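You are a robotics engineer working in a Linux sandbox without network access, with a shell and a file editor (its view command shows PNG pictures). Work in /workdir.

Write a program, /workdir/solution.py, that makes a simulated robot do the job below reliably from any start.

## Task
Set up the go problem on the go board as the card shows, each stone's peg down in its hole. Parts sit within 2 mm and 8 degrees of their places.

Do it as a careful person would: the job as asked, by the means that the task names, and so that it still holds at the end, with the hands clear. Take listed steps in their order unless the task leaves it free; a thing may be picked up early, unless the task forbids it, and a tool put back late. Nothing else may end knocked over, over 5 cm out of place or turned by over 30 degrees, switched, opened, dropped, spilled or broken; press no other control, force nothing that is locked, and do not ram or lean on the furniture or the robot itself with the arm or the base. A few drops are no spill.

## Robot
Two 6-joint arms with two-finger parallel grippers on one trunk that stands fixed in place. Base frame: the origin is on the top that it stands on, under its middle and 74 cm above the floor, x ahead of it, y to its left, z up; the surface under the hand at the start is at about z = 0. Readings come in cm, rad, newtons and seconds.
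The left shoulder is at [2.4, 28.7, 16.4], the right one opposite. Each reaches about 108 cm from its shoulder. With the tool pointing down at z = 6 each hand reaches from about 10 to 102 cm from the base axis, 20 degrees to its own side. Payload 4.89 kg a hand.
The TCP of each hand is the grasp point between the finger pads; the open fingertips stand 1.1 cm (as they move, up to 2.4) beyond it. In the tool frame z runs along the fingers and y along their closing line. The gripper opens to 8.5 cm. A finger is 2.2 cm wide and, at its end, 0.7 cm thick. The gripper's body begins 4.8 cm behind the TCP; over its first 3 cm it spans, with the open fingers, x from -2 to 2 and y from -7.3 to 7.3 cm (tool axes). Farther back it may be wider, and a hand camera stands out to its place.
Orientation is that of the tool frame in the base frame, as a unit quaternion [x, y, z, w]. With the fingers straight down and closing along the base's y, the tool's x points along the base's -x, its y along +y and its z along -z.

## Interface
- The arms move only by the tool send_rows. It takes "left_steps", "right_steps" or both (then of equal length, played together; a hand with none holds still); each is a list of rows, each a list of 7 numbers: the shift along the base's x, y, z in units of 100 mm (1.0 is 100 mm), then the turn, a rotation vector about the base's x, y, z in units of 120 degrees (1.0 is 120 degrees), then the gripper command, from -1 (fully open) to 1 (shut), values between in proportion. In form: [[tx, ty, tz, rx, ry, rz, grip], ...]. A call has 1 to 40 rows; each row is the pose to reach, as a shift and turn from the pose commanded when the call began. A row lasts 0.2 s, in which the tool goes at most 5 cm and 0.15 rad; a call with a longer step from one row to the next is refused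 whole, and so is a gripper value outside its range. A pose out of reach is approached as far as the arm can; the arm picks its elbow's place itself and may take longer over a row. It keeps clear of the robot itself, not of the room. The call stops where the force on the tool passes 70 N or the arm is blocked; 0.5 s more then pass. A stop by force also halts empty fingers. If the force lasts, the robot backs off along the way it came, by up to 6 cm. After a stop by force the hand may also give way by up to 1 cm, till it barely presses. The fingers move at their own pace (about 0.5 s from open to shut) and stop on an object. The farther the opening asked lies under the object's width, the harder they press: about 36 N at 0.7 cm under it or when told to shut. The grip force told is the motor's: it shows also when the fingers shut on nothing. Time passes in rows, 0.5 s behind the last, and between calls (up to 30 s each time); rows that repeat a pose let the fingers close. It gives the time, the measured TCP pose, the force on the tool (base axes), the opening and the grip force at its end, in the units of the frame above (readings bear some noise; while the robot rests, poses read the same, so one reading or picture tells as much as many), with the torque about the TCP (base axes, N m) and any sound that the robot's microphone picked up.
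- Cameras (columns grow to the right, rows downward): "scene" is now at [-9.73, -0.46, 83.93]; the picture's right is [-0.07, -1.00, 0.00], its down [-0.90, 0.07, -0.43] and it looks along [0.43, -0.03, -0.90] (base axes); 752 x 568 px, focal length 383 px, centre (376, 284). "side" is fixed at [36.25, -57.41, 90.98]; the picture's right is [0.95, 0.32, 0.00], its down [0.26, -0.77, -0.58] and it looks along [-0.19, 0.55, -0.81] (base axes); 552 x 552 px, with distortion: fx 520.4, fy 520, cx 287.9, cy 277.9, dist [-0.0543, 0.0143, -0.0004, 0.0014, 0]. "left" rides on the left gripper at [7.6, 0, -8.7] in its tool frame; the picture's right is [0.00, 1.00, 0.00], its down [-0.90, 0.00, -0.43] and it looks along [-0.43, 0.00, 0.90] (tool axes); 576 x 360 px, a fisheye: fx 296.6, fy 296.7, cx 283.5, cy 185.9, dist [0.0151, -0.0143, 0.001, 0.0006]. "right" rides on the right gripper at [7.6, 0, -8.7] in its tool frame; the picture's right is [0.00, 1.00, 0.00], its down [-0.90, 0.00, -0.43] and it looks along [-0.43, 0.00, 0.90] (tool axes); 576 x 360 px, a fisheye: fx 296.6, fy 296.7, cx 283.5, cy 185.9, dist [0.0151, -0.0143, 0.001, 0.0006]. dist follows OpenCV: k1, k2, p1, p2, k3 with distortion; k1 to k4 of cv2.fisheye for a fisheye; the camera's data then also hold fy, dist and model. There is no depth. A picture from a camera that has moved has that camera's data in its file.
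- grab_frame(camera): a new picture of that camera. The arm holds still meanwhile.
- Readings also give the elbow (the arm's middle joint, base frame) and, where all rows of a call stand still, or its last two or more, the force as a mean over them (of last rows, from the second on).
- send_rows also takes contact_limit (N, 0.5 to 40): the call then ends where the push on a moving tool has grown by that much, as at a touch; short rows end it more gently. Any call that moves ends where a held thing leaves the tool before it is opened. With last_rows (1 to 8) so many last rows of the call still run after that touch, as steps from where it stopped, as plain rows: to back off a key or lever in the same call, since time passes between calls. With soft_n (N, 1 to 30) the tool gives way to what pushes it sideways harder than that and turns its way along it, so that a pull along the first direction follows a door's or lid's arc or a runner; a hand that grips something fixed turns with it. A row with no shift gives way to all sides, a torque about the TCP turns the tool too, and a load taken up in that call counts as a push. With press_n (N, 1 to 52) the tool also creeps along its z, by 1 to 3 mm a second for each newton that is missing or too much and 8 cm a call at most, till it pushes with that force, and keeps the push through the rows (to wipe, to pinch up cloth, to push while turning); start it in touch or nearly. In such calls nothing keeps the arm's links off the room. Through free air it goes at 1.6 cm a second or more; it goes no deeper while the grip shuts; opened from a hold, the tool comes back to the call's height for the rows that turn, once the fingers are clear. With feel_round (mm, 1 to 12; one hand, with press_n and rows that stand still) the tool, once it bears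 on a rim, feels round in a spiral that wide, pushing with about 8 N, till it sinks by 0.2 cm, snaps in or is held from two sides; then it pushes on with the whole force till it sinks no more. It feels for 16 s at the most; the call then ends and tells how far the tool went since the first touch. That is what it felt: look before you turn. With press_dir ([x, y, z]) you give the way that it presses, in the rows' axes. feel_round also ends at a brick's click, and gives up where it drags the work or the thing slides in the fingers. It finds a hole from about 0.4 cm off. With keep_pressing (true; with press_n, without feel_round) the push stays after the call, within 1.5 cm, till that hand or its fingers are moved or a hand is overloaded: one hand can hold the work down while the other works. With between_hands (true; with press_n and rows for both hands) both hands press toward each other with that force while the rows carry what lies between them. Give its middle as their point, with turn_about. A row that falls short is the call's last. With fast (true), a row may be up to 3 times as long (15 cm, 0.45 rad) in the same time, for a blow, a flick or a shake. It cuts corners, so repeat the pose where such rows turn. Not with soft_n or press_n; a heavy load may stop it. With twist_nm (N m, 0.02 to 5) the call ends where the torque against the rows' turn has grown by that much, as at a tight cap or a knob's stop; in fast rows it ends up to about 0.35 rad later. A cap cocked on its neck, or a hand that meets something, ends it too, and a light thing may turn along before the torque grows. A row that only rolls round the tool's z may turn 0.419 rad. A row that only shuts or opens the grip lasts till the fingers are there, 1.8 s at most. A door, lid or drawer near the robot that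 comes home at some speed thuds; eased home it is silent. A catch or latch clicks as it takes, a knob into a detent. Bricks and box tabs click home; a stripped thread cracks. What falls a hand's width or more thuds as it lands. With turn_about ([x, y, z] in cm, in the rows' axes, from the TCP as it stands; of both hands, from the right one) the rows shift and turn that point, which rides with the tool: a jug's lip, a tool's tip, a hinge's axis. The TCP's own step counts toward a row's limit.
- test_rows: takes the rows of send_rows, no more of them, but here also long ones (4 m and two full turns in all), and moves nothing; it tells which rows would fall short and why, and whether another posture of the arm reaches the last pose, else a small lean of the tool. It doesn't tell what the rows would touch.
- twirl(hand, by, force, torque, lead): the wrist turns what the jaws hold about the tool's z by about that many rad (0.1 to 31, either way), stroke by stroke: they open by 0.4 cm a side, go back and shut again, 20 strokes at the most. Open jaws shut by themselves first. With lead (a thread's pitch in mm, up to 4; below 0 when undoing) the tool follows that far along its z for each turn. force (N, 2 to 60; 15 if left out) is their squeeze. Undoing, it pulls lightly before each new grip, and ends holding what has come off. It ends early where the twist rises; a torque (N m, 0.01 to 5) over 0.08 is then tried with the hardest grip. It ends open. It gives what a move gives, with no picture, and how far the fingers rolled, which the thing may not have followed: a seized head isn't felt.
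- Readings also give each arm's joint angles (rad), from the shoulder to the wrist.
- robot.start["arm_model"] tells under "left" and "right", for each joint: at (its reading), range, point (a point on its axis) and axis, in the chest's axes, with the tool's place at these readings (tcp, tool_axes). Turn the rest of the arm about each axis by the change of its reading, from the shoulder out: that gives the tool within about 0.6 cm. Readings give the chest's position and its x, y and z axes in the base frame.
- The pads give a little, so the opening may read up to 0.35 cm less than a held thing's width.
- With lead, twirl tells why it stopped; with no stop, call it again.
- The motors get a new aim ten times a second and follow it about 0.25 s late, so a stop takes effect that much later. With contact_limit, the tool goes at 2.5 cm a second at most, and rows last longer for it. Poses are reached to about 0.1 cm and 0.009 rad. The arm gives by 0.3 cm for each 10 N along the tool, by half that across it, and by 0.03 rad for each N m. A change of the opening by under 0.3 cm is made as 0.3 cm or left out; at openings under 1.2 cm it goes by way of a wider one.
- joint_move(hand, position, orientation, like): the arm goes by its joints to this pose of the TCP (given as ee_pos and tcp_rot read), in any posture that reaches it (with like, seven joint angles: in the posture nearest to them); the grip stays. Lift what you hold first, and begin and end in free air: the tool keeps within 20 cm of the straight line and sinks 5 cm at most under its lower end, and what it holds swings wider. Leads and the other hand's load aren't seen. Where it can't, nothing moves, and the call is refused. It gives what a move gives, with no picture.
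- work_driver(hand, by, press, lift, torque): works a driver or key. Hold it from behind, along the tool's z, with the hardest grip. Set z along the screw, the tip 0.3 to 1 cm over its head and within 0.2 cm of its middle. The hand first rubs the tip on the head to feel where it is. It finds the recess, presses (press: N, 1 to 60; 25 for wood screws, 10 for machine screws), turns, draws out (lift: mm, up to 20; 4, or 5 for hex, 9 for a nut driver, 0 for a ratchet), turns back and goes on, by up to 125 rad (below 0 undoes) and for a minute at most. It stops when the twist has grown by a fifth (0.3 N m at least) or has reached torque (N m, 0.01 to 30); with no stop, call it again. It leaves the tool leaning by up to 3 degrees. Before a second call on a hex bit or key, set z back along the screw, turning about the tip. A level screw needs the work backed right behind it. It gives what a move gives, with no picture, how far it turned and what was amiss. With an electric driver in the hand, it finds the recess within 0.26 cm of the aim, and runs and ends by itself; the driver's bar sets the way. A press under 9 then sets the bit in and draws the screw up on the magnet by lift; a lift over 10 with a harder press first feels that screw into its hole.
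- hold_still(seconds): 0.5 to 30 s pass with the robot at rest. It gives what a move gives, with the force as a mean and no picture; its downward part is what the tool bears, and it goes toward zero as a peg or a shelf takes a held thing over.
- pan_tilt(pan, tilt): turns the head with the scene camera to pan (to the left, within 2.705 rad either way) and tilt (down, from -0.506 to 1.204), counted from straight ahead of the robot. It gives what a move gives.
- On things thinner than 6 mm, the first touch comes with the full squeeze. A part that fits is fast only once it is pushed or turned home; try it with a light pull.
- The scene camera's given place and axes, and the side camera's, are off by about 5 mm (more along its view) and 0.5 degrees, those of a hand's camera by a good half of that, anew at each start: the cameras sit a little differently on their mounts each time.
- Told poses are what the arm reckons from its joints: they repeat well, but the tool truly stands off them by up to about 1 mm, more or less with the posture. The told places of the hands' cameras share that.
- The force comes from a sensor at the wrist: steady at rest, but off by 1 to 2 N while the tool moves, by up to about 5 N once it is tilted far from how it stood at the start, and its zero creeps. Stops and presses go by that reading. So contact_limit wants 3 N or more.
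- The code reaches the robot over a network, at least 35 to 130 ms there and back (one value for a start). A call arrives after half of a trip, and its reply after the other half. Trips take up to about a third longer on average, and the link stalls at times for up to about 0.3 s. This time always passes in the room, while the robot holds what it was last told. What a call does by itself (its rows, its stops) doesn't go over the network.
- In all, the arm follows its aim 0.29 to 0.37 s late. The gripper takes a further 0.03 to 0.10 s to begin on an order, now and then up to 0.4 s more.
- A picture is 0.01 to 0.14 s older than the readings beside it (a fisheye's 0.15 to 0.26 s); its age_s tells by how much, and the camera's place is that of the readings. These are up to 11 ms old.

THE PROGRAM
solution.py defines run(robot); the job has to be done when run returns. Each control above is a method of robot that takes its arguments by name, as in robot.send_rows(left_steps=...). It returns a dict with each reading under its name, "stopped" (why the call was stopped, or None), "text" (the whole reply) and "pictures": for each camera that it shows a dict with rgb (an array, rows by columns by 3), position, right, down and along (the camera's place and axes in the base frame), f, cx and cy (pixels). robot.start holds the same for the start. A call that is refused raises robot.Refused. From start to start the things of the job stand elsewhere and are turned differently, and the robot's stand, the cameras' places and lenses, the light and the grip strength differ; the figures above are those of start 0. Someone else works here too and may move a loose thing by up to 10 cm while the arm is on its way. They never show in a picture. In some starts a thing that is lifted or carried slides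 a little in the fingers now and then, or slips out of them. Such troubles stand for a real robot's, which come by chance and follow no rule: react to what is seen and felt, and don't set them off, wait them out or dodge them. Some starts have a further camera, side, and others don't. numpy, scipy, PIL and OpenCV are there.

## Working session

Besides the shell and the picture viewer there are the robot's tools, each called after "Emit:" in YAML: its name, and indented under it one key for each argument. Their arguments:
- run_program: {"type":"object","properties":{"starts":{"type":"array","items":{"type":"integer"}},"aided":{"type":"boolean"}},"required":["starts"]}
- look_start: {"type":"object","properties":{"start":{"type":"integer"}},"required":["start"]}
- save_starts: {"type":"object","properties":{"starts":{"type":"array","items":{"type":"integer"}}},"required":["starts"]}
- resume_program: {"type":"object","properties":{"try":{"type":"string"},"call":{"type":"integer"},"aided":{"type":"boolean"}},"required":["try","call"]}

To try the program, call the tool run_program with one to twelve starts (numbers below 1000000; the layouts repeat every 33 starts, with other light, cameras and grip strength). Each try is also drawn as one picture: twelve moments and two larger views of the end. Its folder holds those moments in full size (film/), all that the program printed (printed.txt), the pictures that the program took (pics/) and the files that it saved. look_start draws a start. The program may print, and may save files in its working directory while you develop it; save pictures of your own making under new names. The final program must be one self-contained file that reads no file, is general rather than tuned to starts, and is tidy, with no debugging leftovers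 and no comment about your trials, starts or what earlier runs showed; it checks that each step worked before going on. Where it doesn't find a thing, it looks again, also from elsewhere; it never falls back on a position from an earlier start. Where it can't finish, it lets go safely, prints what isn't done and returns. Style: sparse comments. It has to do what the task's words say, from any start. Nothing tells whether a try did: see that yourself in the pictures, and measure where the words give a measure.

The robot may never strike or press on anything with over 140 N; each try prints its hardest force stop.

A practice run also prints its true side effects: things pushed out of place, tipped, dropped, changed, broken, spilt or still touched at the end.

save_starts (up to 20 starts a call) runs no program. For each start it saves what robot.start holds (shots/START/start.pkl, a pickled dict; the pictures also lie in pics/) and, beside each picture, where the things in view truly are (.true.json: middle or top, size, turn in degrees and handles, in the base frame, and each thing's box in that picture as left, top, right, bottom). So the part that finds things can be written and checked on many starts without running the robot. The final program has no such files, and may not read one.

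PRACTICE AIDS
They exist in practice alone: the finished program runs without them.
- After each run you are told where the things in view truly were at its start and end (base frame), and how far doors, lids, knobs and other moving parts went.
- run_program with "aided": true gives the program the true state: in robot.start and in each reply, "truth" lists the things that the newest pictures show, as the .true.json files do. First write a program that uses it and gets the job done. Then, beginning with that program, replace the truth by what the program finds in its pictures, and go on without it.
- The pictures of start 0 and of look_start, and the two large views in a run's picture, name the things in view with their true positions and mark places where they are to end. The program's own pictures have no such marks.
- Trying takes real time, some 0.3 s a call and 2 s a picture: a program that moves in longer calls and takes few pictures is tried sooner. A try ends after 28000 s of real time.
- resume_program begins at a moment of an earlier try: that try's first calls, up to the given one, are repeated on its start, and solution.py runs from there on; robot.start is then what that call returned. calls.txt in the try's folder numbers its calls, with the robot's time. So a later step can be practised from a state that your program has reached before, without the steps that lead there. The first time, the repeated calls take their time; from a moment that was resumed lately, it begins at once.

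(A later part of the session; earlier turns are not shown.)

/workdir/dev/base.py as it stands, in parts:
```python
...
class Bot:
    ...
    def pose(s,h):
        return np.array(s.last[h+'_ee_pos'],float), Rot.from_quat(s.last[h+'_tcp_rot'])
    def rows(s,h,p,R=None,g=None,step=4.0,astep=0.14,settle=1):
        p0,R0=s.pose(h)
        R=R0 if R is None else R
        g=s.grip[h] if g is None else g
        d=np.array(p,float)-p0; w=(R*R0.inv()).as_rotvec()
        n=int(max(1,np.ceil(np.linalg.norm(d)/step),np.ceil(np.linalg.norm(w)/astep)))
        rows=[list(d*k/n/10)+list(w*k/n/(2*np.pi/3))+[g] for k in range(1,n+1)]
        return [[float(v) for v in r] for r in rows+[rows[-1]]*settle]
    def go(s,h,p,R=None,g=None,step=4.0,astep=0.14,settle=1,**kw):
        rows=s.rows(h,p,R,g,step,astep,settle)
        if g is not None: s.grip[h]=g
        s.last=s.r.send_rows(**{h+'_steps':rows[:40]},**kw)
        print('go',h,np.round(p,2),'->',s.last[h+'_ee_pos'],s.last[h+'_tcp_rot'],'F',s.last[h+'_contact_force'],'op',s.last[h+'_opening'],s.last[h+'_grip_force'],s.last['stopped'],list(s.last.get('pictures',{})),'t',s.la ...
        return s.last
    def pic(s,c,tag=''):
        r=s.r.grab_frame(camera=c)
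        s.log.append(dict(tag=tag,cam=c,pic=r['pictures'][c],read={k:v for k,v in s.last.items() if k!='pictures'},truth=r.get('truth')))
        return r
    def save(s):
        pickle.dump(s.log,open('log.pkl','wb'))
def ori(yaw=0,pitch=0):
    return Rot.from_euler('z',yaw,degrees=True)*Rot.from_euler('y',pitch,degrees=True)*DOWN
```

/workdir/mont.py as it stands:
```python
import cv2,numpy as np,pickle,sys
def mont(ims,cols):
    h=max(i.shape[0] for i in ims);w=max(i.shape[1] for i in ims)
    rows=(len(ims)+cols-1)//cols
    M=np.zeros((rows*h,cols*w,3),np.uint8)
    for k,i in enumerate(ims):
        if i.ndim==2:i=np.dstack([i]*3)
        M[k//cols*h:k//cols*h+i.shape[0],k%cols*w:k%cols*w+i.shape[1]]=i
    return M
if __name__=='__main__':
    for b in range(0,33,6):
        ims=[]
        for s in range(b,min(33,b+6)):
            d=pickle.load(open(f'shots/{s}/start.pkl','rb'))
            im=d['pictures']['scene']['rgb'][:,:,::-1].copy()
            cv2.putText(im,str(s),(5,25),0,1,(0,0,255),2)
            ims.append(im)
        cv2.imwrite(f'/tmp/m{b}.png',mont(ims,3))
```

View /tmp/a.png

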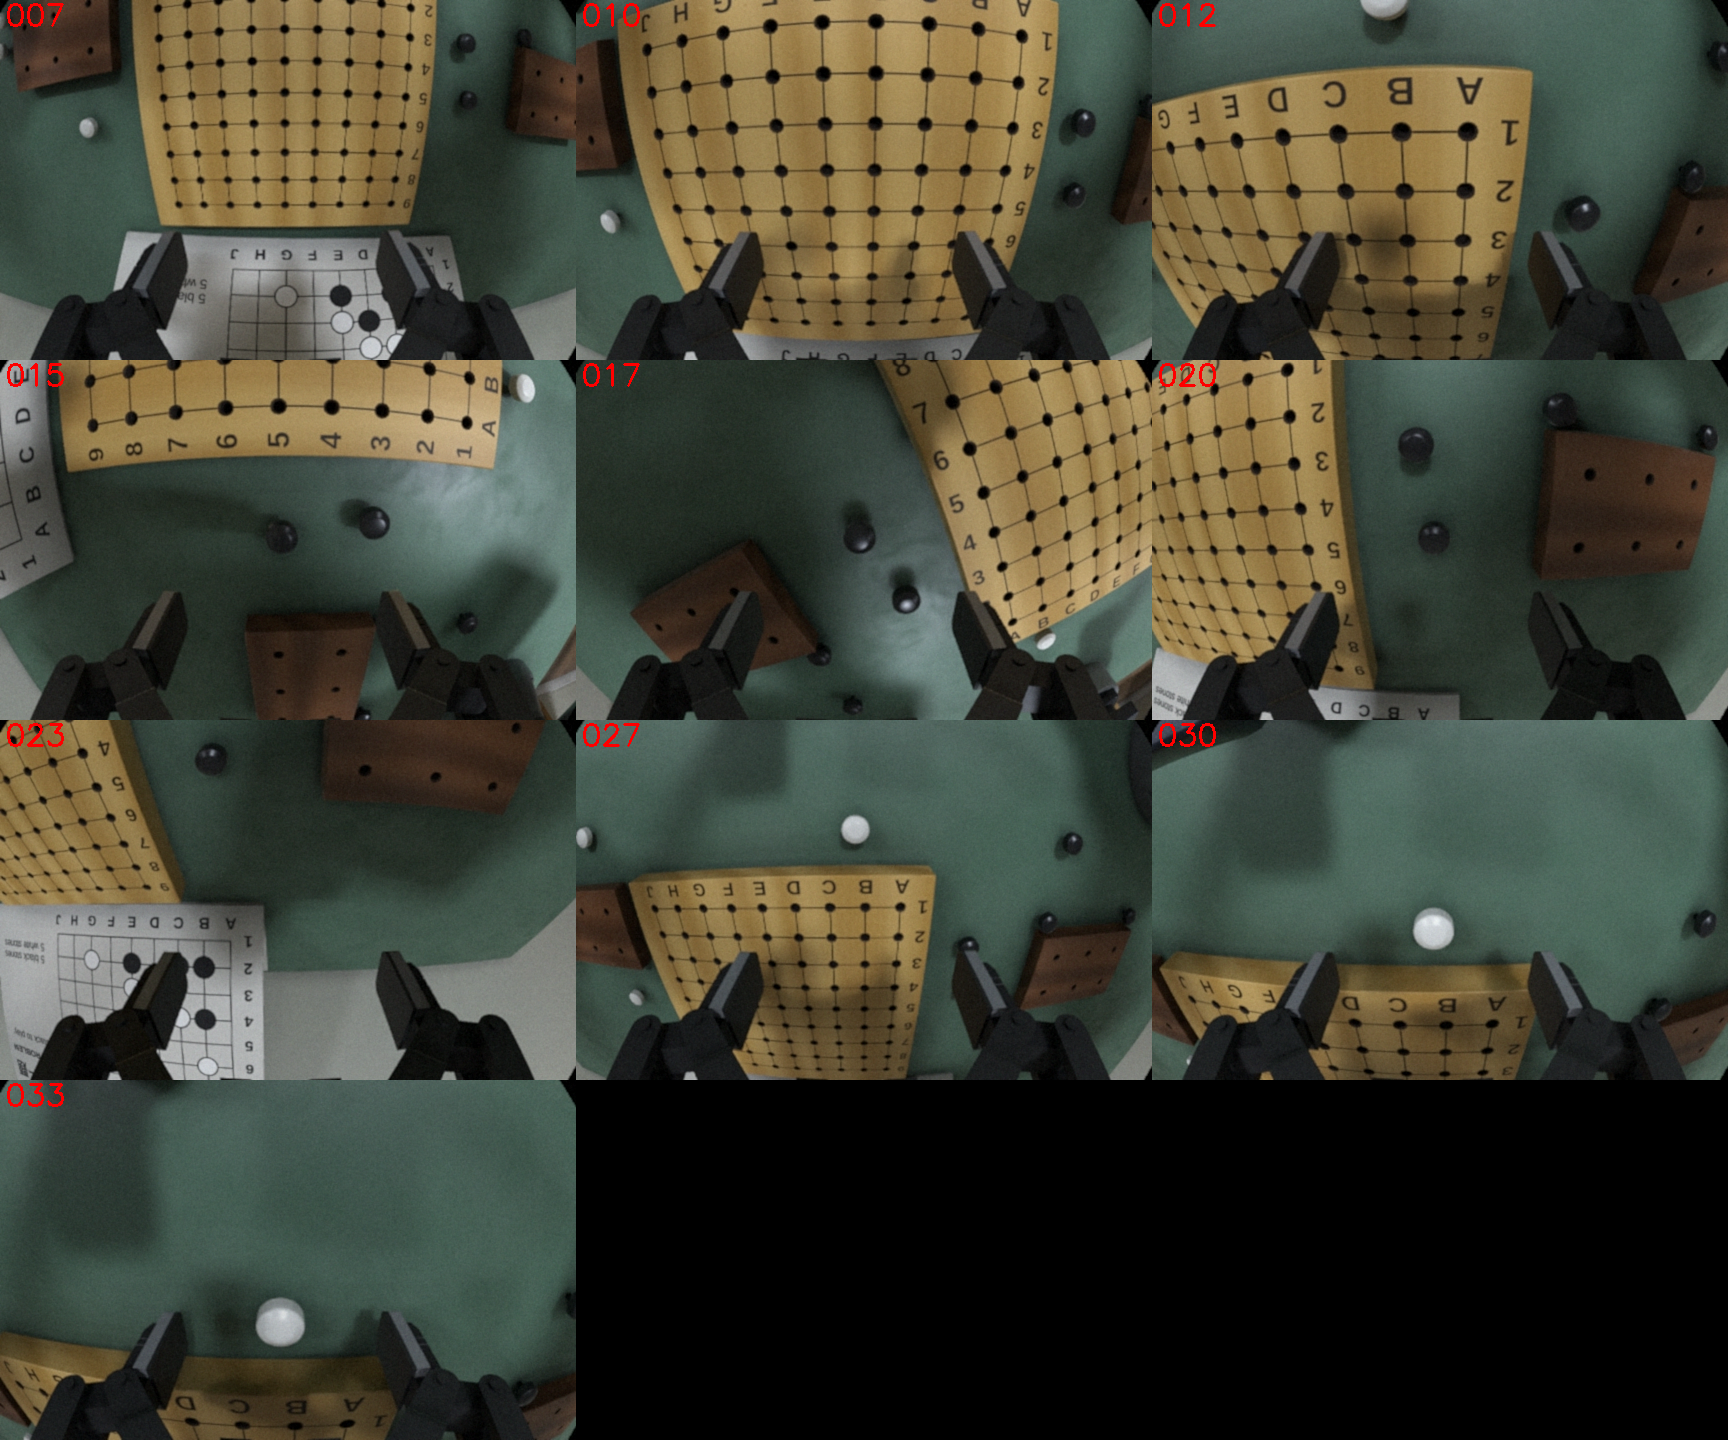

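```bash
cd /workdir; cat dev/base.py > solution.py; cat >> solution.py <<'E'
def G(op): return float(1-2*op/8.5)
def run(robot):
    b=Bot(robot)
    for h in ('left','right'):
        p,R=b.pose(h); b.go(h,[p[0],p[1],40])
    b.go('right',[40,-50,40])
    b.go('left',[42,22,35])
    for op in (8.5,6,4,3,2.1,0):
        b.go('left',[42,24,4],g=G(op),settle=4)
        b.go('left',[42,24,0],step=0.25,contact_limit=3)
        b.last=robot.hold_still(seconds=0.5); print('   held',b.last['left_ee_pos'],b.last['left_contact_force'],b.last['left_opening'])
        b.go('left',[42,24,4])
    b.go('left',[33.5,17.6,8],ori(90),g=G(3.5)); b.pic('left','pre')
    b.go('left',[33.5,17.6,3.65]); b.pic('left','pre')
    b.go('left',[33.5,17.6,3.65],g=G(1.6),settle=4); b.pic('left','grip')
    b.go('left',[33.5,17.6,20]); b.pic('left','grip')
    b.go('left',[33.5,10,20],ori(0)); b.pic('left','grip')
    b.go('right',[33.5,-15,30],ori(90)); 
    R=ori(90,-60)
    # camera of the right hand looks level at the stone
    ax=R.apply([-0.43,0,0.9]); cam=R.apply([7.6,0,-8.7])
    print(ax,cam)
    for dist in (22,17):
        tgt=np.array([33.5,10,17.5])-dist*ax-cam
        b.go('right',tgt,R); b.pic('right','side')
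    b.go('right',[33.5,-15,30]);
    b.go('left',[33.5,0,20],ori(90)); 
    b.go('right',[33.5,-25,30]);
    for dist in (22,17):
        tgt=np.array([33.5,0,17.5])-dist*ax-cam
        b.go('right',tgt,R); b.pic('right','side')
    b.save()
E
```

```text
(no output)
```

Emit:
run_program:
  starts: [0]

```text
start 0: the program ran to its end; ended at 82 s after 50 calls; force stops 0; side effects: none; picture: runs/005_start0/film.png
truly, at the start (base frame, cm): go board middle [33.7, -1.7, 1.4], turned -90.0 degrees; black go stone middle [33.5, 17.6, 1.1], turned -110.0 degrees; black go stone middle [24.7, 39.3, 1.1], turned -167.0 degrees; black go stone middle [27.5, 16.6, 1.1], turned 142.0 degrees; black go stone middle [16.7, 26.1, 1.1], turned -7.0 degrees; black go stone middle [25.0, 25.2, 1.1], turned 91.0 degrees; white go stone middle [24.5, -37.4, 1.1], turned -167.0 degrees; white go stone middle [36.2, -23.3, 1.1], turned -111.0 degrees; white go stone middle [20.5, -36.8, 1.1], turned -147.0 degrees; white go stone middle [14.8, -22.8, 1.1], turned 104.0 degrees; white go stone middle [16.5, 5.9, 1.1], turned -83.0 degrees; go problem card middle [60.4, -1.2, 13.3], turned -91.0 degrees; stone rack middle [25.5, -26.0, 1.2], turned -90.0 degrees; stone rack middle [31.2, 32.3, 1.2], turned -89.0 degrees
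truly, at the end (base frame, cm): go board middle [33.7, -1.7, 1.4], turned -90.0 degrees; black go stone middle [43.4, 18.9, 0.8], turned -32.0 degrees; black go stone middle [24.7, 39.3, 1.1], turned -167.0 degrees; black go stone middle [27.5, 16.6, 1.1], turned 142.0 degrees; black go stone middle [16.7, 26.1, 1.1], turned -7.0 degrees; black go stone middle [25.0, 25.2, 1.1], turned 91.0 degrees; white go stone middle [24.5, -37.4, 1.1], turned -167.0 degrees; white go stone middle [36.2, -23.3, 1.1], turned -111.0 degrees; white go stone middle [20.5, -36.8, 1.1], turned -147.0 degrees; white go stone middle [14.8, -22.8, 1.1], turned 104.0 degrees; white go stone middle [16.5, 5.9, 1.1], turned -83.0 degrees; go problem card middle [60.4, -1.2, 13.3], turned -91.0 degrees; stone rack middle [25.5, -26.0, 1.2], turned -90.0 degrees; stone rack middle [31.2, 32.3, 1.2], turned -89.0 degrees
 tool got [] t 41.5
   held [41.99, 23.98, 2.45] [-0.3, 0.1, 0.3] 2.12
go left [42 24  4] -> [41.96, 23.99, 4.0] [0.0, 1.0, -0.001, 0.001] F [0.1, 0.4, -0.3] op 2.12 0.1 None [] t 43.8
go left [42 24  4] -> [42.05, 23.98, 3.99] [0.0, 1.0, -0.001, 0.001] F [0.1, 0.3, -0.5] op 0.0 25.6 None [] t 45.8
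go left [42 24  0] -> [41.98, 24.05, 2.42] [0.0, 1.0, -0.001, 0.001] F [0.2, 0.1, 0.9] op 0.0 25.8 stopped in row 9 (left hand): the force on the tool changed by as much as was asked; the commanded pose now lies on the row's line, as far along as the tool got [] t 48.1
   held [41.98, 24.05, 2.42] [0.2, 0.1, 0.2] 0.0
go left [42 24  4] -> [42.05, 23.97, 3.99] [0.0, 1.0, -0.001, 0.001] F [0.2, 0.0, -0.4] op 0.0 25.5 None [] t 50.4
go left [33.5 17.6  8. ] -> [33.5, 17.61, 8.01] [-0.706, 0.708, 0.0, 0.003] F [0.3, 0.1, -0.1] op 3.49 0.1 None [] t 53.8
go left [33.5  17.6   3.65] -> [33.45, 17.61, 3.64] [-0.706, 0.708, 0.001, 0.002] F [0.2, 0.4, 0.0] op 3.49 0.2 None [] t 55.3
go left [33.5  17.6   3.65] -> [33.56, 17.58, 3.66] [-0.706, 0.708, 0.001, 0.002] F [0.1, 0.2, -0.2] op 1.6 0.1 None [] t 57.4
go left [33.5 17.6 20. ] -> [33.49, 17.58, 19.98] [-0.706, 0.708, -0.001, 0.002] F [0.4, 0.0, -0.5] op 1.6 0.0 None [] t 59.5
go left [33.5 10.  20. ] -> [33.44, 10.06, 19.99] [-0.001, 1.0, 0.003, 0.001] F [0.0, 0.5, 0.2] op 1.6 0.1 None [] t 63.0
go right [ 33.5 -15.   30. ] -> [33.45, -14.96, 30.0] [0.707, -0.707, -0.001, 0.0] F [-0.4, -0.5, 1.0] op 8.53 0.1 None [] t 66.5
[ 1.35724765e-16  9.94422863e-01 -7.76090764e-02] [-1.59872116e-15 -1.13344210e+01 -2.23179307e+00]
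go right [33.5  -0.54 21.44] -> [33.51, -0.62, 21.45] [-0.612, 0.613, 0.353, 0.353] F [0.9, 3.8, 1.5] op 8.53 0.0 None [] t 69.2
go right [33.5   4.43 21.05] -> [33.54, 4.49, 21.06] [0.613, -0.613, -0.353, -0.353] F [0.7, 3.6, 1.8] op 8.53 0.0 None [] t 70.7
go right [ 33.5 -15.   30. ] -> [33.55, -15.01, 30.0] [-0.612, 0.613, 0.353, 0.354] F [0.8, 4.2, 1.9] op 8.53 0.0 None [] t 73.0
go left [33.5  0.  20. ] -> [33.58, -0.02, 19.99] [-0.707, 0.708, -0.002, -0.003] F [-0.1, 0.5, -0.1] op 1.6 0.0 None [] t 76.3
go right [ 33.5 -25.   30. ] -> [33.43, -25.01, 30.03] [-0.612, 0.613, 0.353, 0.354] F [1.4, 4.4, 1.5] op 8.53 0.1 None [] t 78.0
go right [ 33.5  -10.54  21.44] -> [33.51, -10.51, 21.45] [0.613, -0.611, -0.354, -0.354] F [0.9, 3.5, 1.8] op 8.53 0.1 None [] t 79.9
go right [33.5  -5.57 21.05] -> [33.49, -5.59, 21.02] [0.613, -0.611, -0.354, -0.354] F [0.9, 3.8, 1.2] op 8.53 0.1 None [] t 81.4
```

```bash
cd /workdir; cut -c1-140 runs/005_start0/printed.txt | head -32; python3 -c "
import cv2,glob
from mont import mont
fs=sorted(glob.glob('runs/005_start0/film/*'))
print(fs)
fs=sorted(glob.glob('runs/005_start0/pics/0*_left.png'))[1:4]+sorted(glob.glob('runs/005_start0/pics/0*_right.png'))[1:4]
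ims=[cv2.imread(f) for f in fs]
for i,f in zip(ims,fs): cv2.putText(i,f.split('/')[-1],(5,25),0,1,(0,0,255),2)
cv2.imwrite('/tmp/a.png',mont(ims,3))
"
```

```text
go left [54.08 14.91 40.  ] -> [54.07, 14.94, 40.02] [0.0, 1.0, -0.001, 0.001] F [0.1, 0.1, -0.6] op 8.53 0.0 None [] t 1.4
go right [ 56.7  -24.95  40.  ] -> [56.7, -24.94, 39.99] [0.001, 1.0, 0.0, 0.001] F [-0.6, -0.8, 0.0] op 8.53 0.1 None [] t 3.0
go right [ 40 -50  40] -> [39.99, -49.99, 39.96] [0.001, 1.0, 0.001, 0.001] F [0.6, 0.2, 0.2] op 8.53 0.1 None [] t 5.6
go left [42 22 35] -> [41.96, 22.0, 34.96] [0.0, 1.0, -0.001, 0.001] F [0.1, -0.1, 0.0] op 8.53 0.1 None [] t 7.4
go left [42 24  4] -> [41.99, 24.0, 4.07] [0.0, 1.0, -0.001, 0.001] F [0.1, 0.4, -0.2] op 8.53 0.0 None [] t 10.6
go left [42 24  0] -> [41.99, 24.01, 1.1] [0.0, 1.0, 0.0, 0.001] F [0.3, 0.2, 0.8] op 8.53 0.0 stopped in row 14 (left hand): the force on t
   held [41.99, 24.01, 1.1] [0.2, 0.2, 0.5] 8.53
go left [42 24  4] -> [42.05, 23.99, 4.01] [0.0, 1.0, -0.001, 0.001] F [0.2, 0.1, -0.1] op 8.53 0.1 None [] t 16.4
go left [42 24  4] -> [42.05, 23.99, 4.01] [0.0, 1.0, -0.001, 0.001] F [0.1, 0.2, 0.0] op 6.05 0.1 None [] t 18.4
go left [42 24  0] -> [41.96, 24.0, 1.92] [0.0, 1.0, -0.001, 0.001] F [0.0, 0.1, 1.1] op 6.05 0.0 stopped in row 11 (left hand): the force o
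   held [41.96, 24.0, 1.92] [-0.2, 0.1, 0.6] 6.05
go left [42 24  4] -> [41.96, 24.0, 4.03] [0.0, 1.0, -0.001, 0.001] F [-0.1, 0.6, -0.4] op 6.05 0.0 None [] t 23.6
go left [42 24  4] -> [42.07, 23.98, 3.94] [0.0, 1.0, -0.001, 0.001] F [-0.1, 0.1, -0.1] op 4.03 0.1 None [] t 25.6
go left [42 24  0] -> [42.01, 23.98, 2.27] [0.0, 1.0, -0.001, 0.001] F [-0.3, 0.0, 0.9] op 4.03 0.5 stopped in row 9 (left hand): the force 
   held [42.0, 23.98, 2.28] [0.0, 0.3, 0.4] 4.03
go left [42 24  4] -> [41.99, 24.07, 3.98] [0.0, 1.0, -0.001, 0.001] F [-0.1, 0.3, -0.4] op 4.03 0.1 None [] t 30.3
go left [42 24  4] -> [41.97, 23.95, 3.98] [0.0, 1.0, -0.001, 0.001] F [0.1, 0.4, -0.2] op 3.04 0.0 None [] t 32.3
go left [42 24  0] -> [42.02, 23.96, 2.37] [0.0, 1.0, -0.001, 0.001] F [0.2, 0.6, 0.7] op 3.04 0.0 stopped in row 9 (left hand): the force o
   held [42.02, 23.95, 2.37] [0.0, 0.3, 0.2] 3.04
go left [42 24  4] -> [42.05, 24.06, 4.01] [0.0, 1.0, -0.001, 0.001] F [-0.1, -0.3, -0.5] op 3.04 0.1 None [] t 37.1
go left [42 24  4] -> [41.96, 24.0, 3.99] [0.0, 1.0, -0.001, 0.001] F [0.1, 0.0, -0.4] op 2.12 0.2 None [] t 39.1
go left [42 24  0] -> [41.99, 23.98, 2.45] [0.0, 1.0, -0.001, 0.001] F [-0.1, 0.2, 0.8] op 2.12 0.0 stopped in row 9 (left hand): the force 
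   held [41.99, 23.98, 2.45] [-0.3, 0.1, 0.3] 2.12
go left [42 24  4] -> [41.96, 23.99, 4.0] [0.0, 1.0, -0.001, 0.001] F [0.1, 0.4, -0.3] op 2.12 0.1 None [] t 43.8
go left [42 24  4] -> [42.05, 23.98, 3.99] [0.0, 1.0, -0.001, 0.001] F [0.1, 0.3, -0.5] op 0.0 25.6 None [] t 45.8
go left [42 24  0] -> [41.98, 24.05, 2.42] [0.0, 1.0, -0.001, 0.001] F [0.2, 0.1, 0.9] op 0.0 25.8 stopped in row 9 (left hand): the force o
   held [41.98, 24.05, 2.42] [0.2, 0.1, 0.2] 0.0
go left [42 24  4] -> [42.05, 23.97, 3.99] [0.0, 1.0, -0.001, 0.001] F [0.2, 0.0, -0.4] op 0.0 25.5 None [] t 50.4
go left [33.5 17.6  8. ] -> [33.5, 17.61, 8.01] [-0.706, 0.708, 0.0, 0.003] F [0.3, 0.1, -0.1] op 3.49 0.1 None [] t 53.8
go left [33.5  17.6   3.65] -> [33.45, 17.61, 3.64] [-0.706, 0.708, 0.001, 0.002] F [0.2, 0.4, 0.0] op 3.49 0.2 None [] t 55.3
go left [33.5  17.6   3.65] -> [33.56, 17.58, 3.66] [-0.706, 0.708, 0.001, 0.002] F [0.1, 0.2, -0.2] op 1.6 0.1 None [] t 57.4
go left [33.5 17.6 20. ] -> [33.49, 17.58, 19.98] [-0.706, 0.708, -0.001, 0.002] F [0.4, 0.0, -0.5] op 1.6 0.0 None [] t 59.5
['runs/005_start0/film/00_0s.png', 'runs/005_start0/film/01_6s.png', 'runs/005_start0/film/02_16s.png', 'runs/005_start0/film/03_22s.png', 'runs/005_start0/film/04_28s.png', 'runs/005_start0/film/05_35s.png', 'runs/005_start0/film/06_48s.png', 'runs/005_start0/film/07_54s.png', 'runs/005_start0/film/08_60s.png', 'runs/005_start0/film/09_67s.png', 'runs/005_start0/film/10_80s.png', 'runs/005_start0/film/11_82s.png']
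```

View /tmp/a.png

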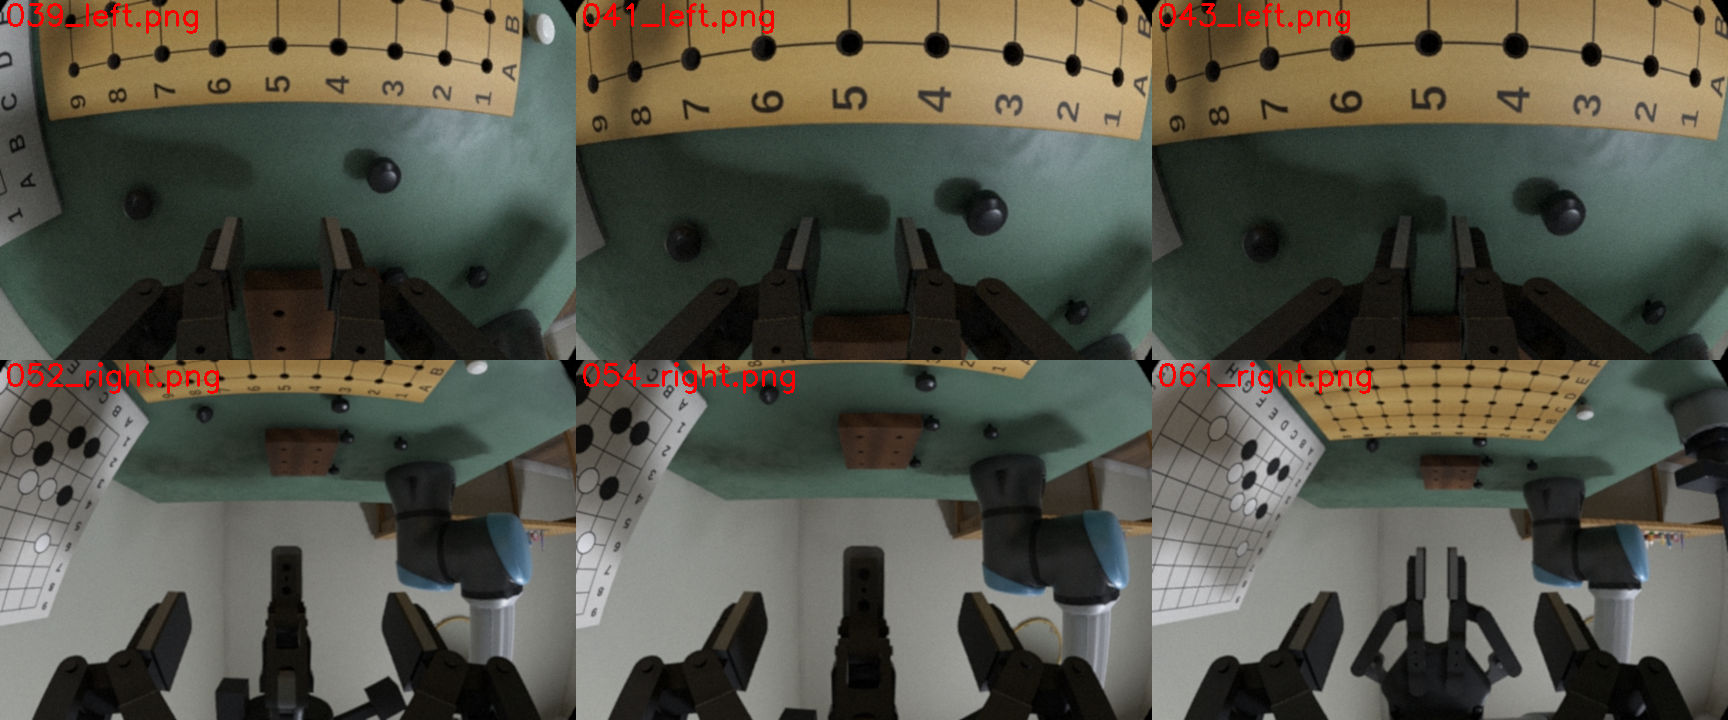

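```bash
cd /workdir; cat dev/base.py > solution.py; cat >> solution.py <<'E'
def G(op): return float(1-2*op/8.5)
def run(robot):
    b=Bot(robot)
    for h in ('left','right'):
        p,R=b.pose(h); b.go(h,[p[0],p[1],40])
    b.go('right',[40,-50,40])
    b.go('left',[25,6,25])
    b.go('left',[16.5,5.9,8],ori(0),g=G(3.5)); b.pic('left','pre')
    b.go('left',[16.5,5.9,3.7]); b.pic('left','pre')
    b.go('left',[16.5,5.9,3.7],g=G(1.6),settle=4); b.pic('left','grip')
    b.go('left',[16.5,5.9,20]); b.pic('left','grip')
    b.go('left',[33.5,0,20],ori(90)); b.pic('left','grip')
    b.go('right',[33.5,-25,30],ori(90)); 
    for R in (ori(90,-60),ori(90,-70)):
      ax=R.apply([-0.43,0,0.9]); cam=R.apply([7.6,0,-8.7])
      for dist in (17,14.5):
        tgt=np.array([33.5,0,17.5])-dist*ax-cam
        b.go('right',tgt,R); b.pic('right','side')
    b.go('right',[33.5,-30,30]);
    b.go('left',[33.5,0,20],ori(0)); 
    b.go('left',[33.7,-1.7,10],ori(0)); b.pic('left','above')
    b.go('left',[33.7,-1.7,7.2],ori(0)); b.pic('left','above')
    b.go('left',[33.7,-1.7,4.5],step=0.25,contact_limit=3); b.pic('left','in')
    b.last=robot.hold_still(seconds=0.5); print('   held',b.last['left_ee_pos'],b.last['left_contact_force'],b.last['left_opening'])
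    b.go('left',b.pose('left')[0],g=G(3.2),settle=3); b.pic('left','rel')
    b.go('left',[33.7,-1.7,12]); b.pic('left','rel')
    b.go('left',[33.7,20,25]); 
    R=ori(90,-45)
    ax=R.apply([-0.43,0,0.9]); cam=R.apply([7.6,0,-8.7])
    b.go('right',np.array([33.7,-1.7,3])-24*ax-cam,R); b.pic('right','placed')
    b.save()
E
```

```text
(no output)
```

Emit:
run_program:
  starts: [0]

```text
start 0: the program ran to its end; ended at 51 s after 39 calls; force stops 0; side effects: none; picture: runs/006_start0/film.png
truly, at the start (base frame, cm): go board middle [33.7, -1.7, 1.4], turned -90.0 degrees; black go stone middle [33.5, 17.6, 1.1], turned -110.0 degrees; black go stone middle [24.7, 39.3, 1.1], turned -167.0 degrees; black go stone middle [27.5, 16.6, 1.1], turned 142.0 degrees; black go stone middle [16.7, 26.1, 1.1], turned -7.0 degrees; black go stone middle [25.0, 25.2, 1.1], turned 91.0 degrees; white go stone middle [24.5, -37.4, 1.1], turned -167.0 degrees; white go stone middle [36.2, -23.3, 1.1], turned -111.0 degrees; white go stone middle [20.5, -36.8, 1.1], turned -147.0 degrees; white go stone middle [14.8, -22.8, 1.1], turned 104.0 degrees; white go stone middle [16.5, 5.9, 1.1], turned -83.0 degrees; go problem card middle [60.4, -1.2, 13.3], turned -91.0 degrees; stone rack middle [25.5, -26.0, 1.2], turned -90.0 degrees; stone rack middle [31.2, 32.3, 1.2], turned -89.0 degrees
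truly, at the end (base frame, cm): go board middle [33.7, -1.7, 1.4], turned -90.0 degrees; black go stone middle [33.5, 17.6, 1.1], turned -110.0 degrees; black go stone middle [24.7, 39.3, 1.1], turned -167.0 degrees; black go stone middle [27.5, 16.6, 1.1], turned 142.0 degrees; black go stone middle [16.7, 26.1, 1.1], turned -7.0 degrees; black go stone middle [25.0, 25.2, 1.1], turned 91.0 degrees; white go stone middle [24.5, -37.4, 1.1], turned -167.0 degrees; white go stone middle [36.2, -23.3, 1.1], turned -111.0 degrees; white go stone middle [20.5, -36.8, 1.1], turned -147.0 degrees; white go stone middle [14.8, -22.8, 1.1], turned 104.0 degrees; white go stone middle [33.6, -1.7, 3.0], turned -83.0 degrees; stone rack middle [25.5, -26.0, 1.2], turned -90.0 degrees; stone rack middle [31.2, 32.3, 1.2], turned -89.0 degrees; go problem card middle [60.4, -1.2, 13.3], turned -91.0 degrees
0 None [] t 10.4
go left [16.5  5.9  3.7] -> [16.5, 5.91, 3.66] [0.0, 1.0, 0.0, -0.001] F [-0.1, 0.4, 0.2] op 3.57 0.0 None [] t 11.9
go left [16.5  5.9  3.7] -> [16.5, 5.92, 3.71] [0.0, 1.0, 0.0, 0.0] F [0.0, 0.4, 0.1] op 2.08 17.2 None [] t 14.0
go left [16.5  5.9 20. ] -> [16.47, 5.87, 20.06] [0.0, 1.0, 0.0, -0.001] F [-0.1, 0.1, -0.5] op 2.08 17.7 None [] t 16.1
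go left [33.5  0.  20. ] -> [33.56, -0.02, 19.97] [-0.706, 0.708, -0.001, 0.0] F [-0.3, 0.3, -0.1] op 2.08 16.9 None [] t 19.6
go right [ 33.5 -25.   30. ] -> [33.49, -25.04, 30.02] [0.707, -0.707, -0.001, 0.002] F [0.2, -0.4, -0.4] op 8.53 0.0 None [] t 23.1
go right [33.5  -5.57 21.05] -> [33.46, -5.58, 21.08] [0.613, -0.613, -0.351, -0.354] F [0.7, 3.8, 1.1] op 8.53 0.1 None [] t 25.7
go right [33.5  -3.08 20.86] -> [33.53, -3.45, 20.99] [-0.604, 0.604, 0.366, 0.369] F [1.6, -12.9, 3.4] op 8.53 0.0 None [] t 27.0
go right [33.5  -6.1  20.03] -> [33.49, -5.74, 19.89] [-0.587, 0.588, 0.395, 0.391] F [1.1, 4.2, 1.7] op 8.53 0.1 None [] t 28.3
go right [33.5  -3.62 20.27] -> [33.46, -3.56, 20.29] [0.58, -0.579, -0.406, -0.405] F [0.7, 3.7, 2.2] op 8.53 0.1 None [] t 29.6
go right [ 33.5 -30.   30. ] -> [33.53, -30.0, 30.04] [0.579, -0.578, -0.407, -0.406] F [1.0, 4.7, 1.7] op 8.53 0.0 None [] t 32.4
go left [33.5  0.  20. ] -> [33.42, -0.01, 19.94] [-0.003, 1.0, -0.002, 0.001] F [-0.2, 0.4, -0.2] op 2.08 17.1 None [] t 35.8
go left [33.7 -1.7 10. ] -> [33.78, -1.69, 10.1] [0.001, 1.0, 0.003, 0.002] F [-0.2, 0.3, 0.0] op 2.08 17.6 None [] t 37.4
go left [33.7 -1.7  7.2] -> [33.67, -1.66, 7.14] [0.001, 1.0, -0.002, -0.004] F [0.3, 0.2, -0.1] op 2.08 17.3 None [] t 38.7
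go left [33.7 -1.7  4.5] -> [33.69, -1.73, 5.59] [0.001, 1.0, -0.002, -0.004] F [0.0, 0.0, 1.1] op 2.08 17.6 stopped in row 9 (left hand): the force on the tool changed by as much as was asked; the commanded pose now lies on the row's line, as far along as the tool got [] t 41.3
   held [33.69, -1.73, 5.59] [-0.1, 0.4, 0.4] 2.08
go left [33.69 -1.73  5.59] -> [33.69, -1.73, 5.59] [0.001, 1.0, -0.002, -0.004] F [0.0, 0.1, 0.2] op 3.19 0.0 None [] t 44.3
go left [33.7 -1.7 12. ] -> [33.72, -1.72, 11.99] [0.001, 1.0, -0.002, -0.004] F [-0.2, 0.5, -0.2] op 3.19 0.0 None [] t 45.8
go left [33.7 20.  25. ] -> [33.63, 20.01, 24.97] [0.001, 1.0, -0.002, -0.003] F [-0.2, -0.3, -0.3] op 3.19 0.2 None [] t 48.3
go right [ 33.7  -12.75  10.2 ] -> [33.69, -12.78, 10.21] [-0.653, 0.654, 0.271, 0.269] F [-0.3, 2.8, 0.5] op 8.53 0.1 None [] t 50.8
```

```bash
cd /workdir; python3 -c "
import cv2,glob,pickle
from mont import mont
L=pickle.load(open('runs/006_start0/log.pkl','rb'))
ims=[]
for k,l in enumerate(L):
    im=l['pic']['rgb'][:,:,::-1]
    if l['tag']=='side': c=im[120:250,220:350]
    elif l['tag']=='placed': c=im[120:250,220:350]
    else: c=im[140:270,220:350]
    c=cv2.resize(c,None,fx=3,fy=3,interpolation=cv2.INTER_CUBIC); cv2.putText(c,str(k)+l['tag'],(5,25),0,1,(0,0,255),2)
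    ims.append(c)
cv2.imwrite('/tmp/a.png',mont(ims,5))
"
```

```text
(no output)
```

View /tmp/a.png

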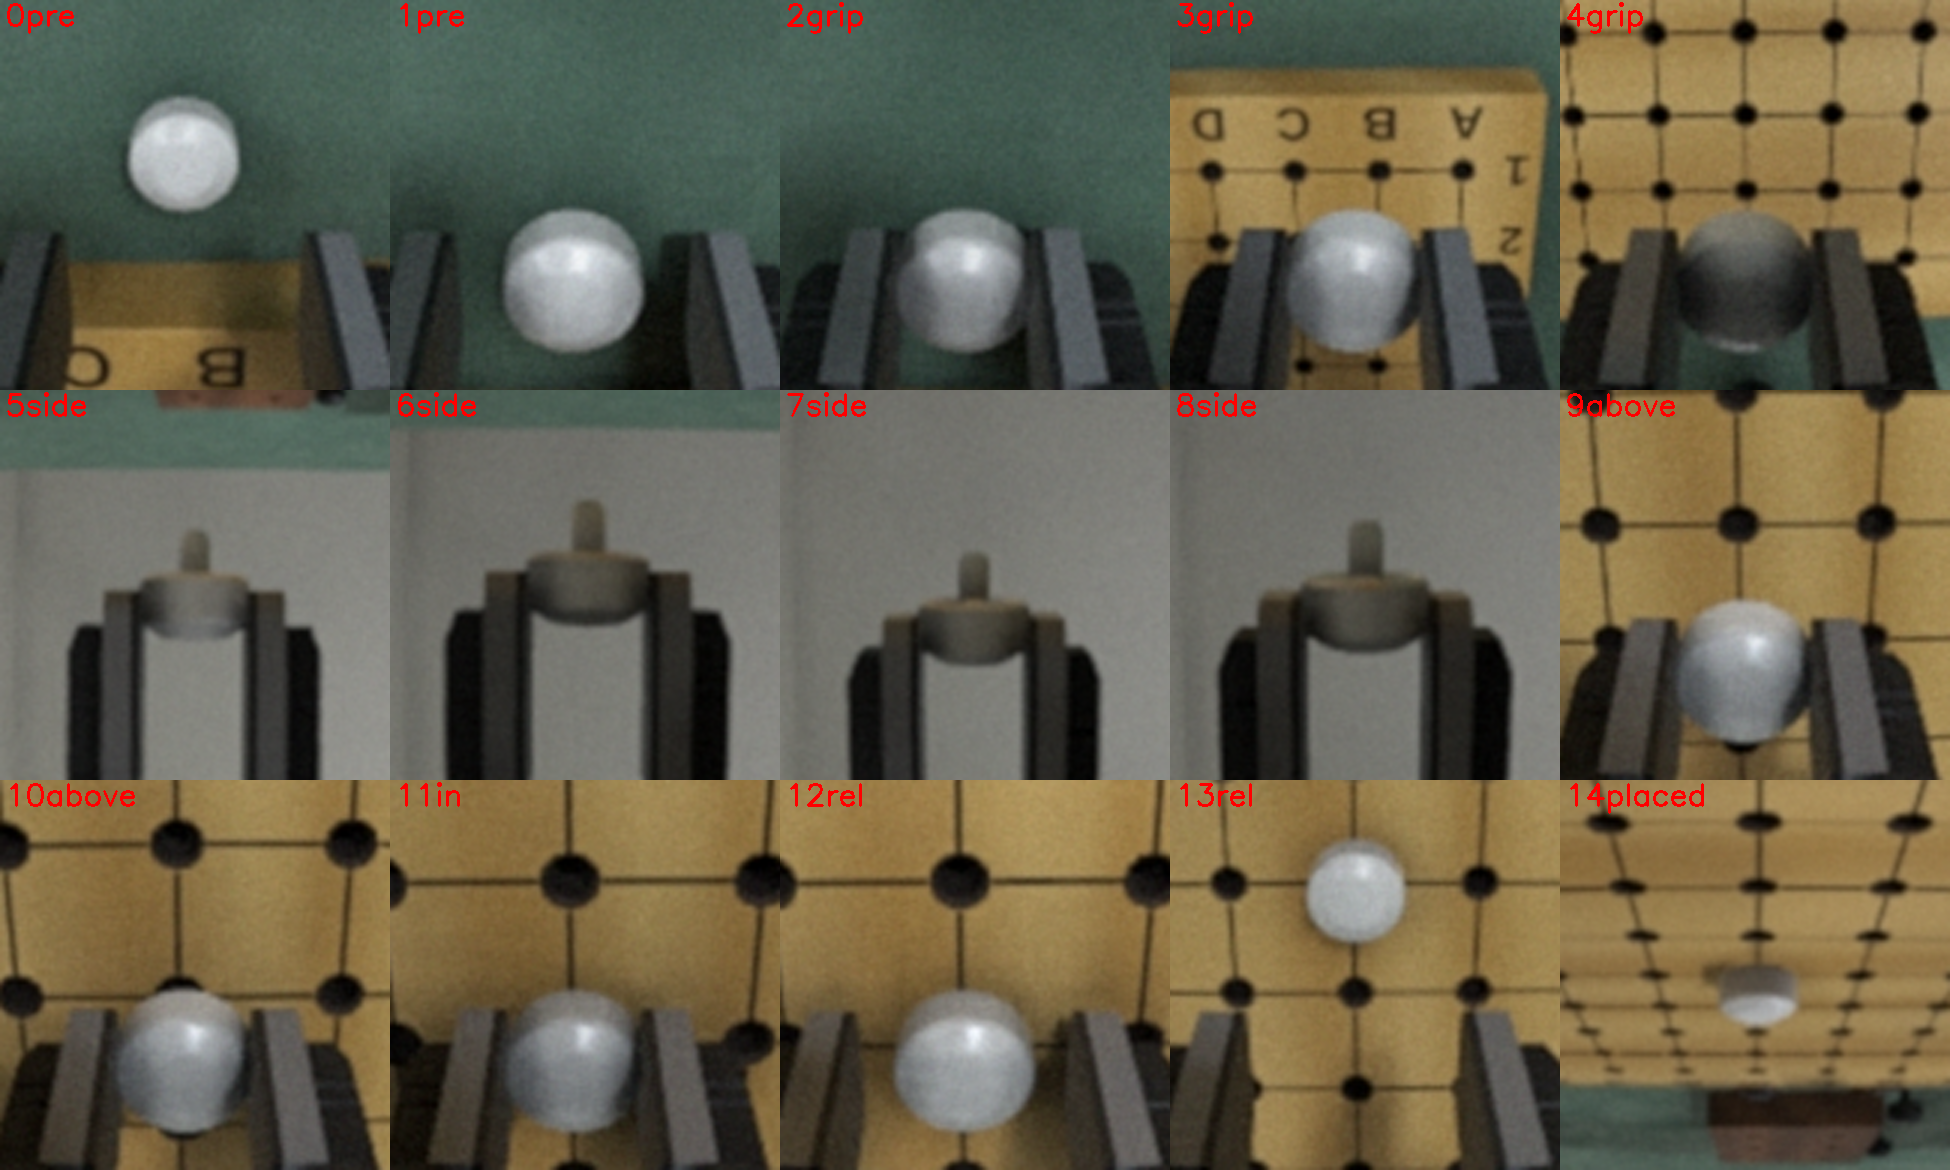

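```bash
cd /workdir; cat dev/base.py > solution.py; cat >> solution.py <<'E'
def G(op): return float(1-2*op/8.5)
def run(robot):
    b=Bot(robot)
    for h in ('left','right'):
        p,R=b.pose(h); b.go(h,[p[0],p[1],40])
    b.go('right',[36,-30,40],ori(90))
    b.go('left',[33,10,25],g=G(3.3))
    R=ori(90,-64.5)
    ax=R.apply([-0.43,0,0.9]); cam=R.apply([7.6,0,-8.7])
    b.go('right',np.array([33,10,36])-32*ax-cam,R); b.pic('right','side')
    b.go('left',[33,10,25],ori(90)); b.pic('right','side')
    b.go('left',[33,10,25],ori(0));
    b.go('left',[40,40,40],ori(0));
    b.go('right',[45,-15,25],ori(90))
    R=ori(150,-50)
    b.go('right',[35,-15,25],R); b.pic('right','pole')
    b.go('right',[40,-45,40],ori(0))
    b.pic('scene')
    b.go('left',[40,30,15],ori(0))
    def test(h,pts):
        p0,R0=b.pose(h); rows=[]
        for p,R in pts:
            rows.append([float(v) for v in list((np.array(p)-p0)/10)+list((R*R0.inv()).as_rotvec()/(2*np.pi/3))+[0]])
        r=robot.test_rows(**{h+'_steps':rows})
        return r
    print(test('left',[([35,30,5],ori(0))]))
    for x,y in [(26,42),(24,42),(22,42),(19.5,44),(20,28),(17,26),(15,32),(14,20),(10,16),(12,0),(10,0),(14,-20),(16,-30),(20,-44),(20,-50)]:
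        for yaw,psi in [(0,0),(90,0),(-90,0),(180,0)]:
            print(x,y,yaw,psi,test('left',[([35,15,15],ori(yaw*.5)),([x,y,10],ori(yaw*.99,psi)),([x,y,3.6],ori(yaw*.99,psi))])['text'][:230])
    b.save()
E
```

```text
(no output)
```

Emit:
run_program:
  starts: [12]

```text
start 12: the program ran to its end; ended at 41 s after 77 calls; force stops 0; side effects: none; picture: runs/007_start12/film.png
truly, at the start (base frame, cm): go board middle [34.5, 4.6, 1.4], turned -93.0 degrees; black go stone middle [22.1, 42.0, 1.1], turned 25.0 degrees; black go stone middle [29.4, 43.3, 1.1], turned 131.0 degrees; black go stone middle [33.5, 31.0, 1.1], turned -107.0 degrees; black go stone middle [35.3, 40.6, 1.1], turned 116.0 degrees; black go stone middle [27.3, 34.0, 1.1], turned 145.0 degrees; white go stone middle [13.8, -18.2, 1.1], turned -106.0 degrees; white go stone middle [34.3, -21.8, 1.1], turned -93.0 degrees; white go stone middle [29.6, -29.8, 1.1], turned -151.0 degrees; white go stone middle [18.3, -20.3, 1.1], turned 103.0 degrees; white go stone middle [23.4, -33.5, 1.1], turned -129.0 degrees; go problem card middle [60.4, 5.0, 13.3], turned -90.0 degrees; stone rack middle [24.5, -21.1, 1.2], turned -84.0 degrees
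truly, at the end (base frame, cm): go board middle [34.5, 4.6, 1.4], turned -93.0 degrees; black go stone middle [22.1, 42.0, 1.1], turned 25.0 degrees; black go stone middle [29.4, 43.3, 1.1], turned 131.0 degrees; black go stone middle [33.5, 31.0, 1.1], turned -107.0 degrees; black go stone middle [35.3, 40.6, 1.1], turned 116.0 degrees; black go stone middle [27.3, 34.0, 1.1], turned 145.0 degrees; white go stone middle [13.8, -18.2, 1.1], turned -106.0 degrees; white go stone middle [34.3, -21.8, 1.1], turned -93.0 degrees; white go stone middle [29.6, -29.8, 1.1], turned -151.0 degrees; white go stone middle [18.3, -20.3, 1.1], turned 103.0 degrees; white go stone middle [23.4, -33.5, 1.1], turned -129.0 degrees; stone rack middle [20.4, 29.4, 1.2], turned -94.0 degrees; go problem card middle [60.4, 5.0, 13.3], turned -90.0 degrees
ft hand would fall short: row 2, 3 (row 2: the arm would meet the other arm; short by 12.1 cm and 0.0 rad; no clear posture reaches the last pose from here)
16 -30 90 0 left hand would fall short: row 2, 3 (row 2: the arm would meet the other arm; short by 15.2 cm and 0.227 rad; no clear posture reaches the last pose from here)
16 -30 -90 0 left hand would fall short: row 2, 3 (row 2: the arm would meet the other arm; short by 12.3 cm and 0.192 rad; no clear posture reaches the last pose from here)
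16 -30 180 0 left hand would fall short: row 2, 3 (row 2: joint 6 at its end (1 is at the shoulder); short by 29.0 cm and 0.908 rad; no clear posture reaches the last pose from here)
20 -44 0 0 left hand would fall short: row 2, 3 (row 2: the arm would meet the other arm; short by 23.6 cm and 0.0 rad; no clear posture reaches the last pose from here)
20 -44 90 0 left hand would fall short: row 2, 3 (row 2: the arm would meet the other arm; short by 20.0 cm and 0.262 rad; no clear posture reaches the last pose from here; it does with the tool turned by [-0.367, 0.384, 0.0] rad about the ba
20 -44 -90 0 left hand would fall short: row 2, 3 (row 2: the arm would meet the other arm; short by 21.7 cm and 0.279 rad; no clear posture reaches the last pose from here; it does with the tool turned by [-0.367, 0.367, 0.0] rad about the ba
20 -44 180 0 left hand would fall short: row 2, 3 (row 2: joint 6 at its end (1 is at the shoulder); short by 37.1 cm and 0.925 rad; no clear posture reaches the last pose from here; it does with the tool turned by [-0.349, 0.384, 0.0] rad abo
20 -50 0 0 left hand would fall short: row 2, 3 (row 2: the arm would meet the other arm; short by 28.8 cm and 0.0 rad; no clear posture reaches the last pose from here; it does with the tool turned by [-0.367, 0.367, 0.0] rad about the base
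20 -50 90 0 left hand would fall short: row 2, 3 (row 2: the arm would meet the other arm; short by 24.8 cm and 0.297 rad; no clear posture reaches the last pose from here; it does with the tool turned by [-0.367, 0.384, 0.0] rad about the ba
20 -50 -90 0 left hand would fall short: row 2, 3 (row 2: the arm would meet the other arm; short by 26.3 cm and 0.314 rad; no clear posture reaches the last pose from here; it does with the tool turned by [-0.367, 0.367, 0.0] rad about the ba
20 -50 180 0 left hand would fall short: row 2, 3 (row 2: joint 6 at its end (1 is at the shoulder); short by 41.3 cm and 0.942 rad; no clear posture reaches the last pose from here)
```

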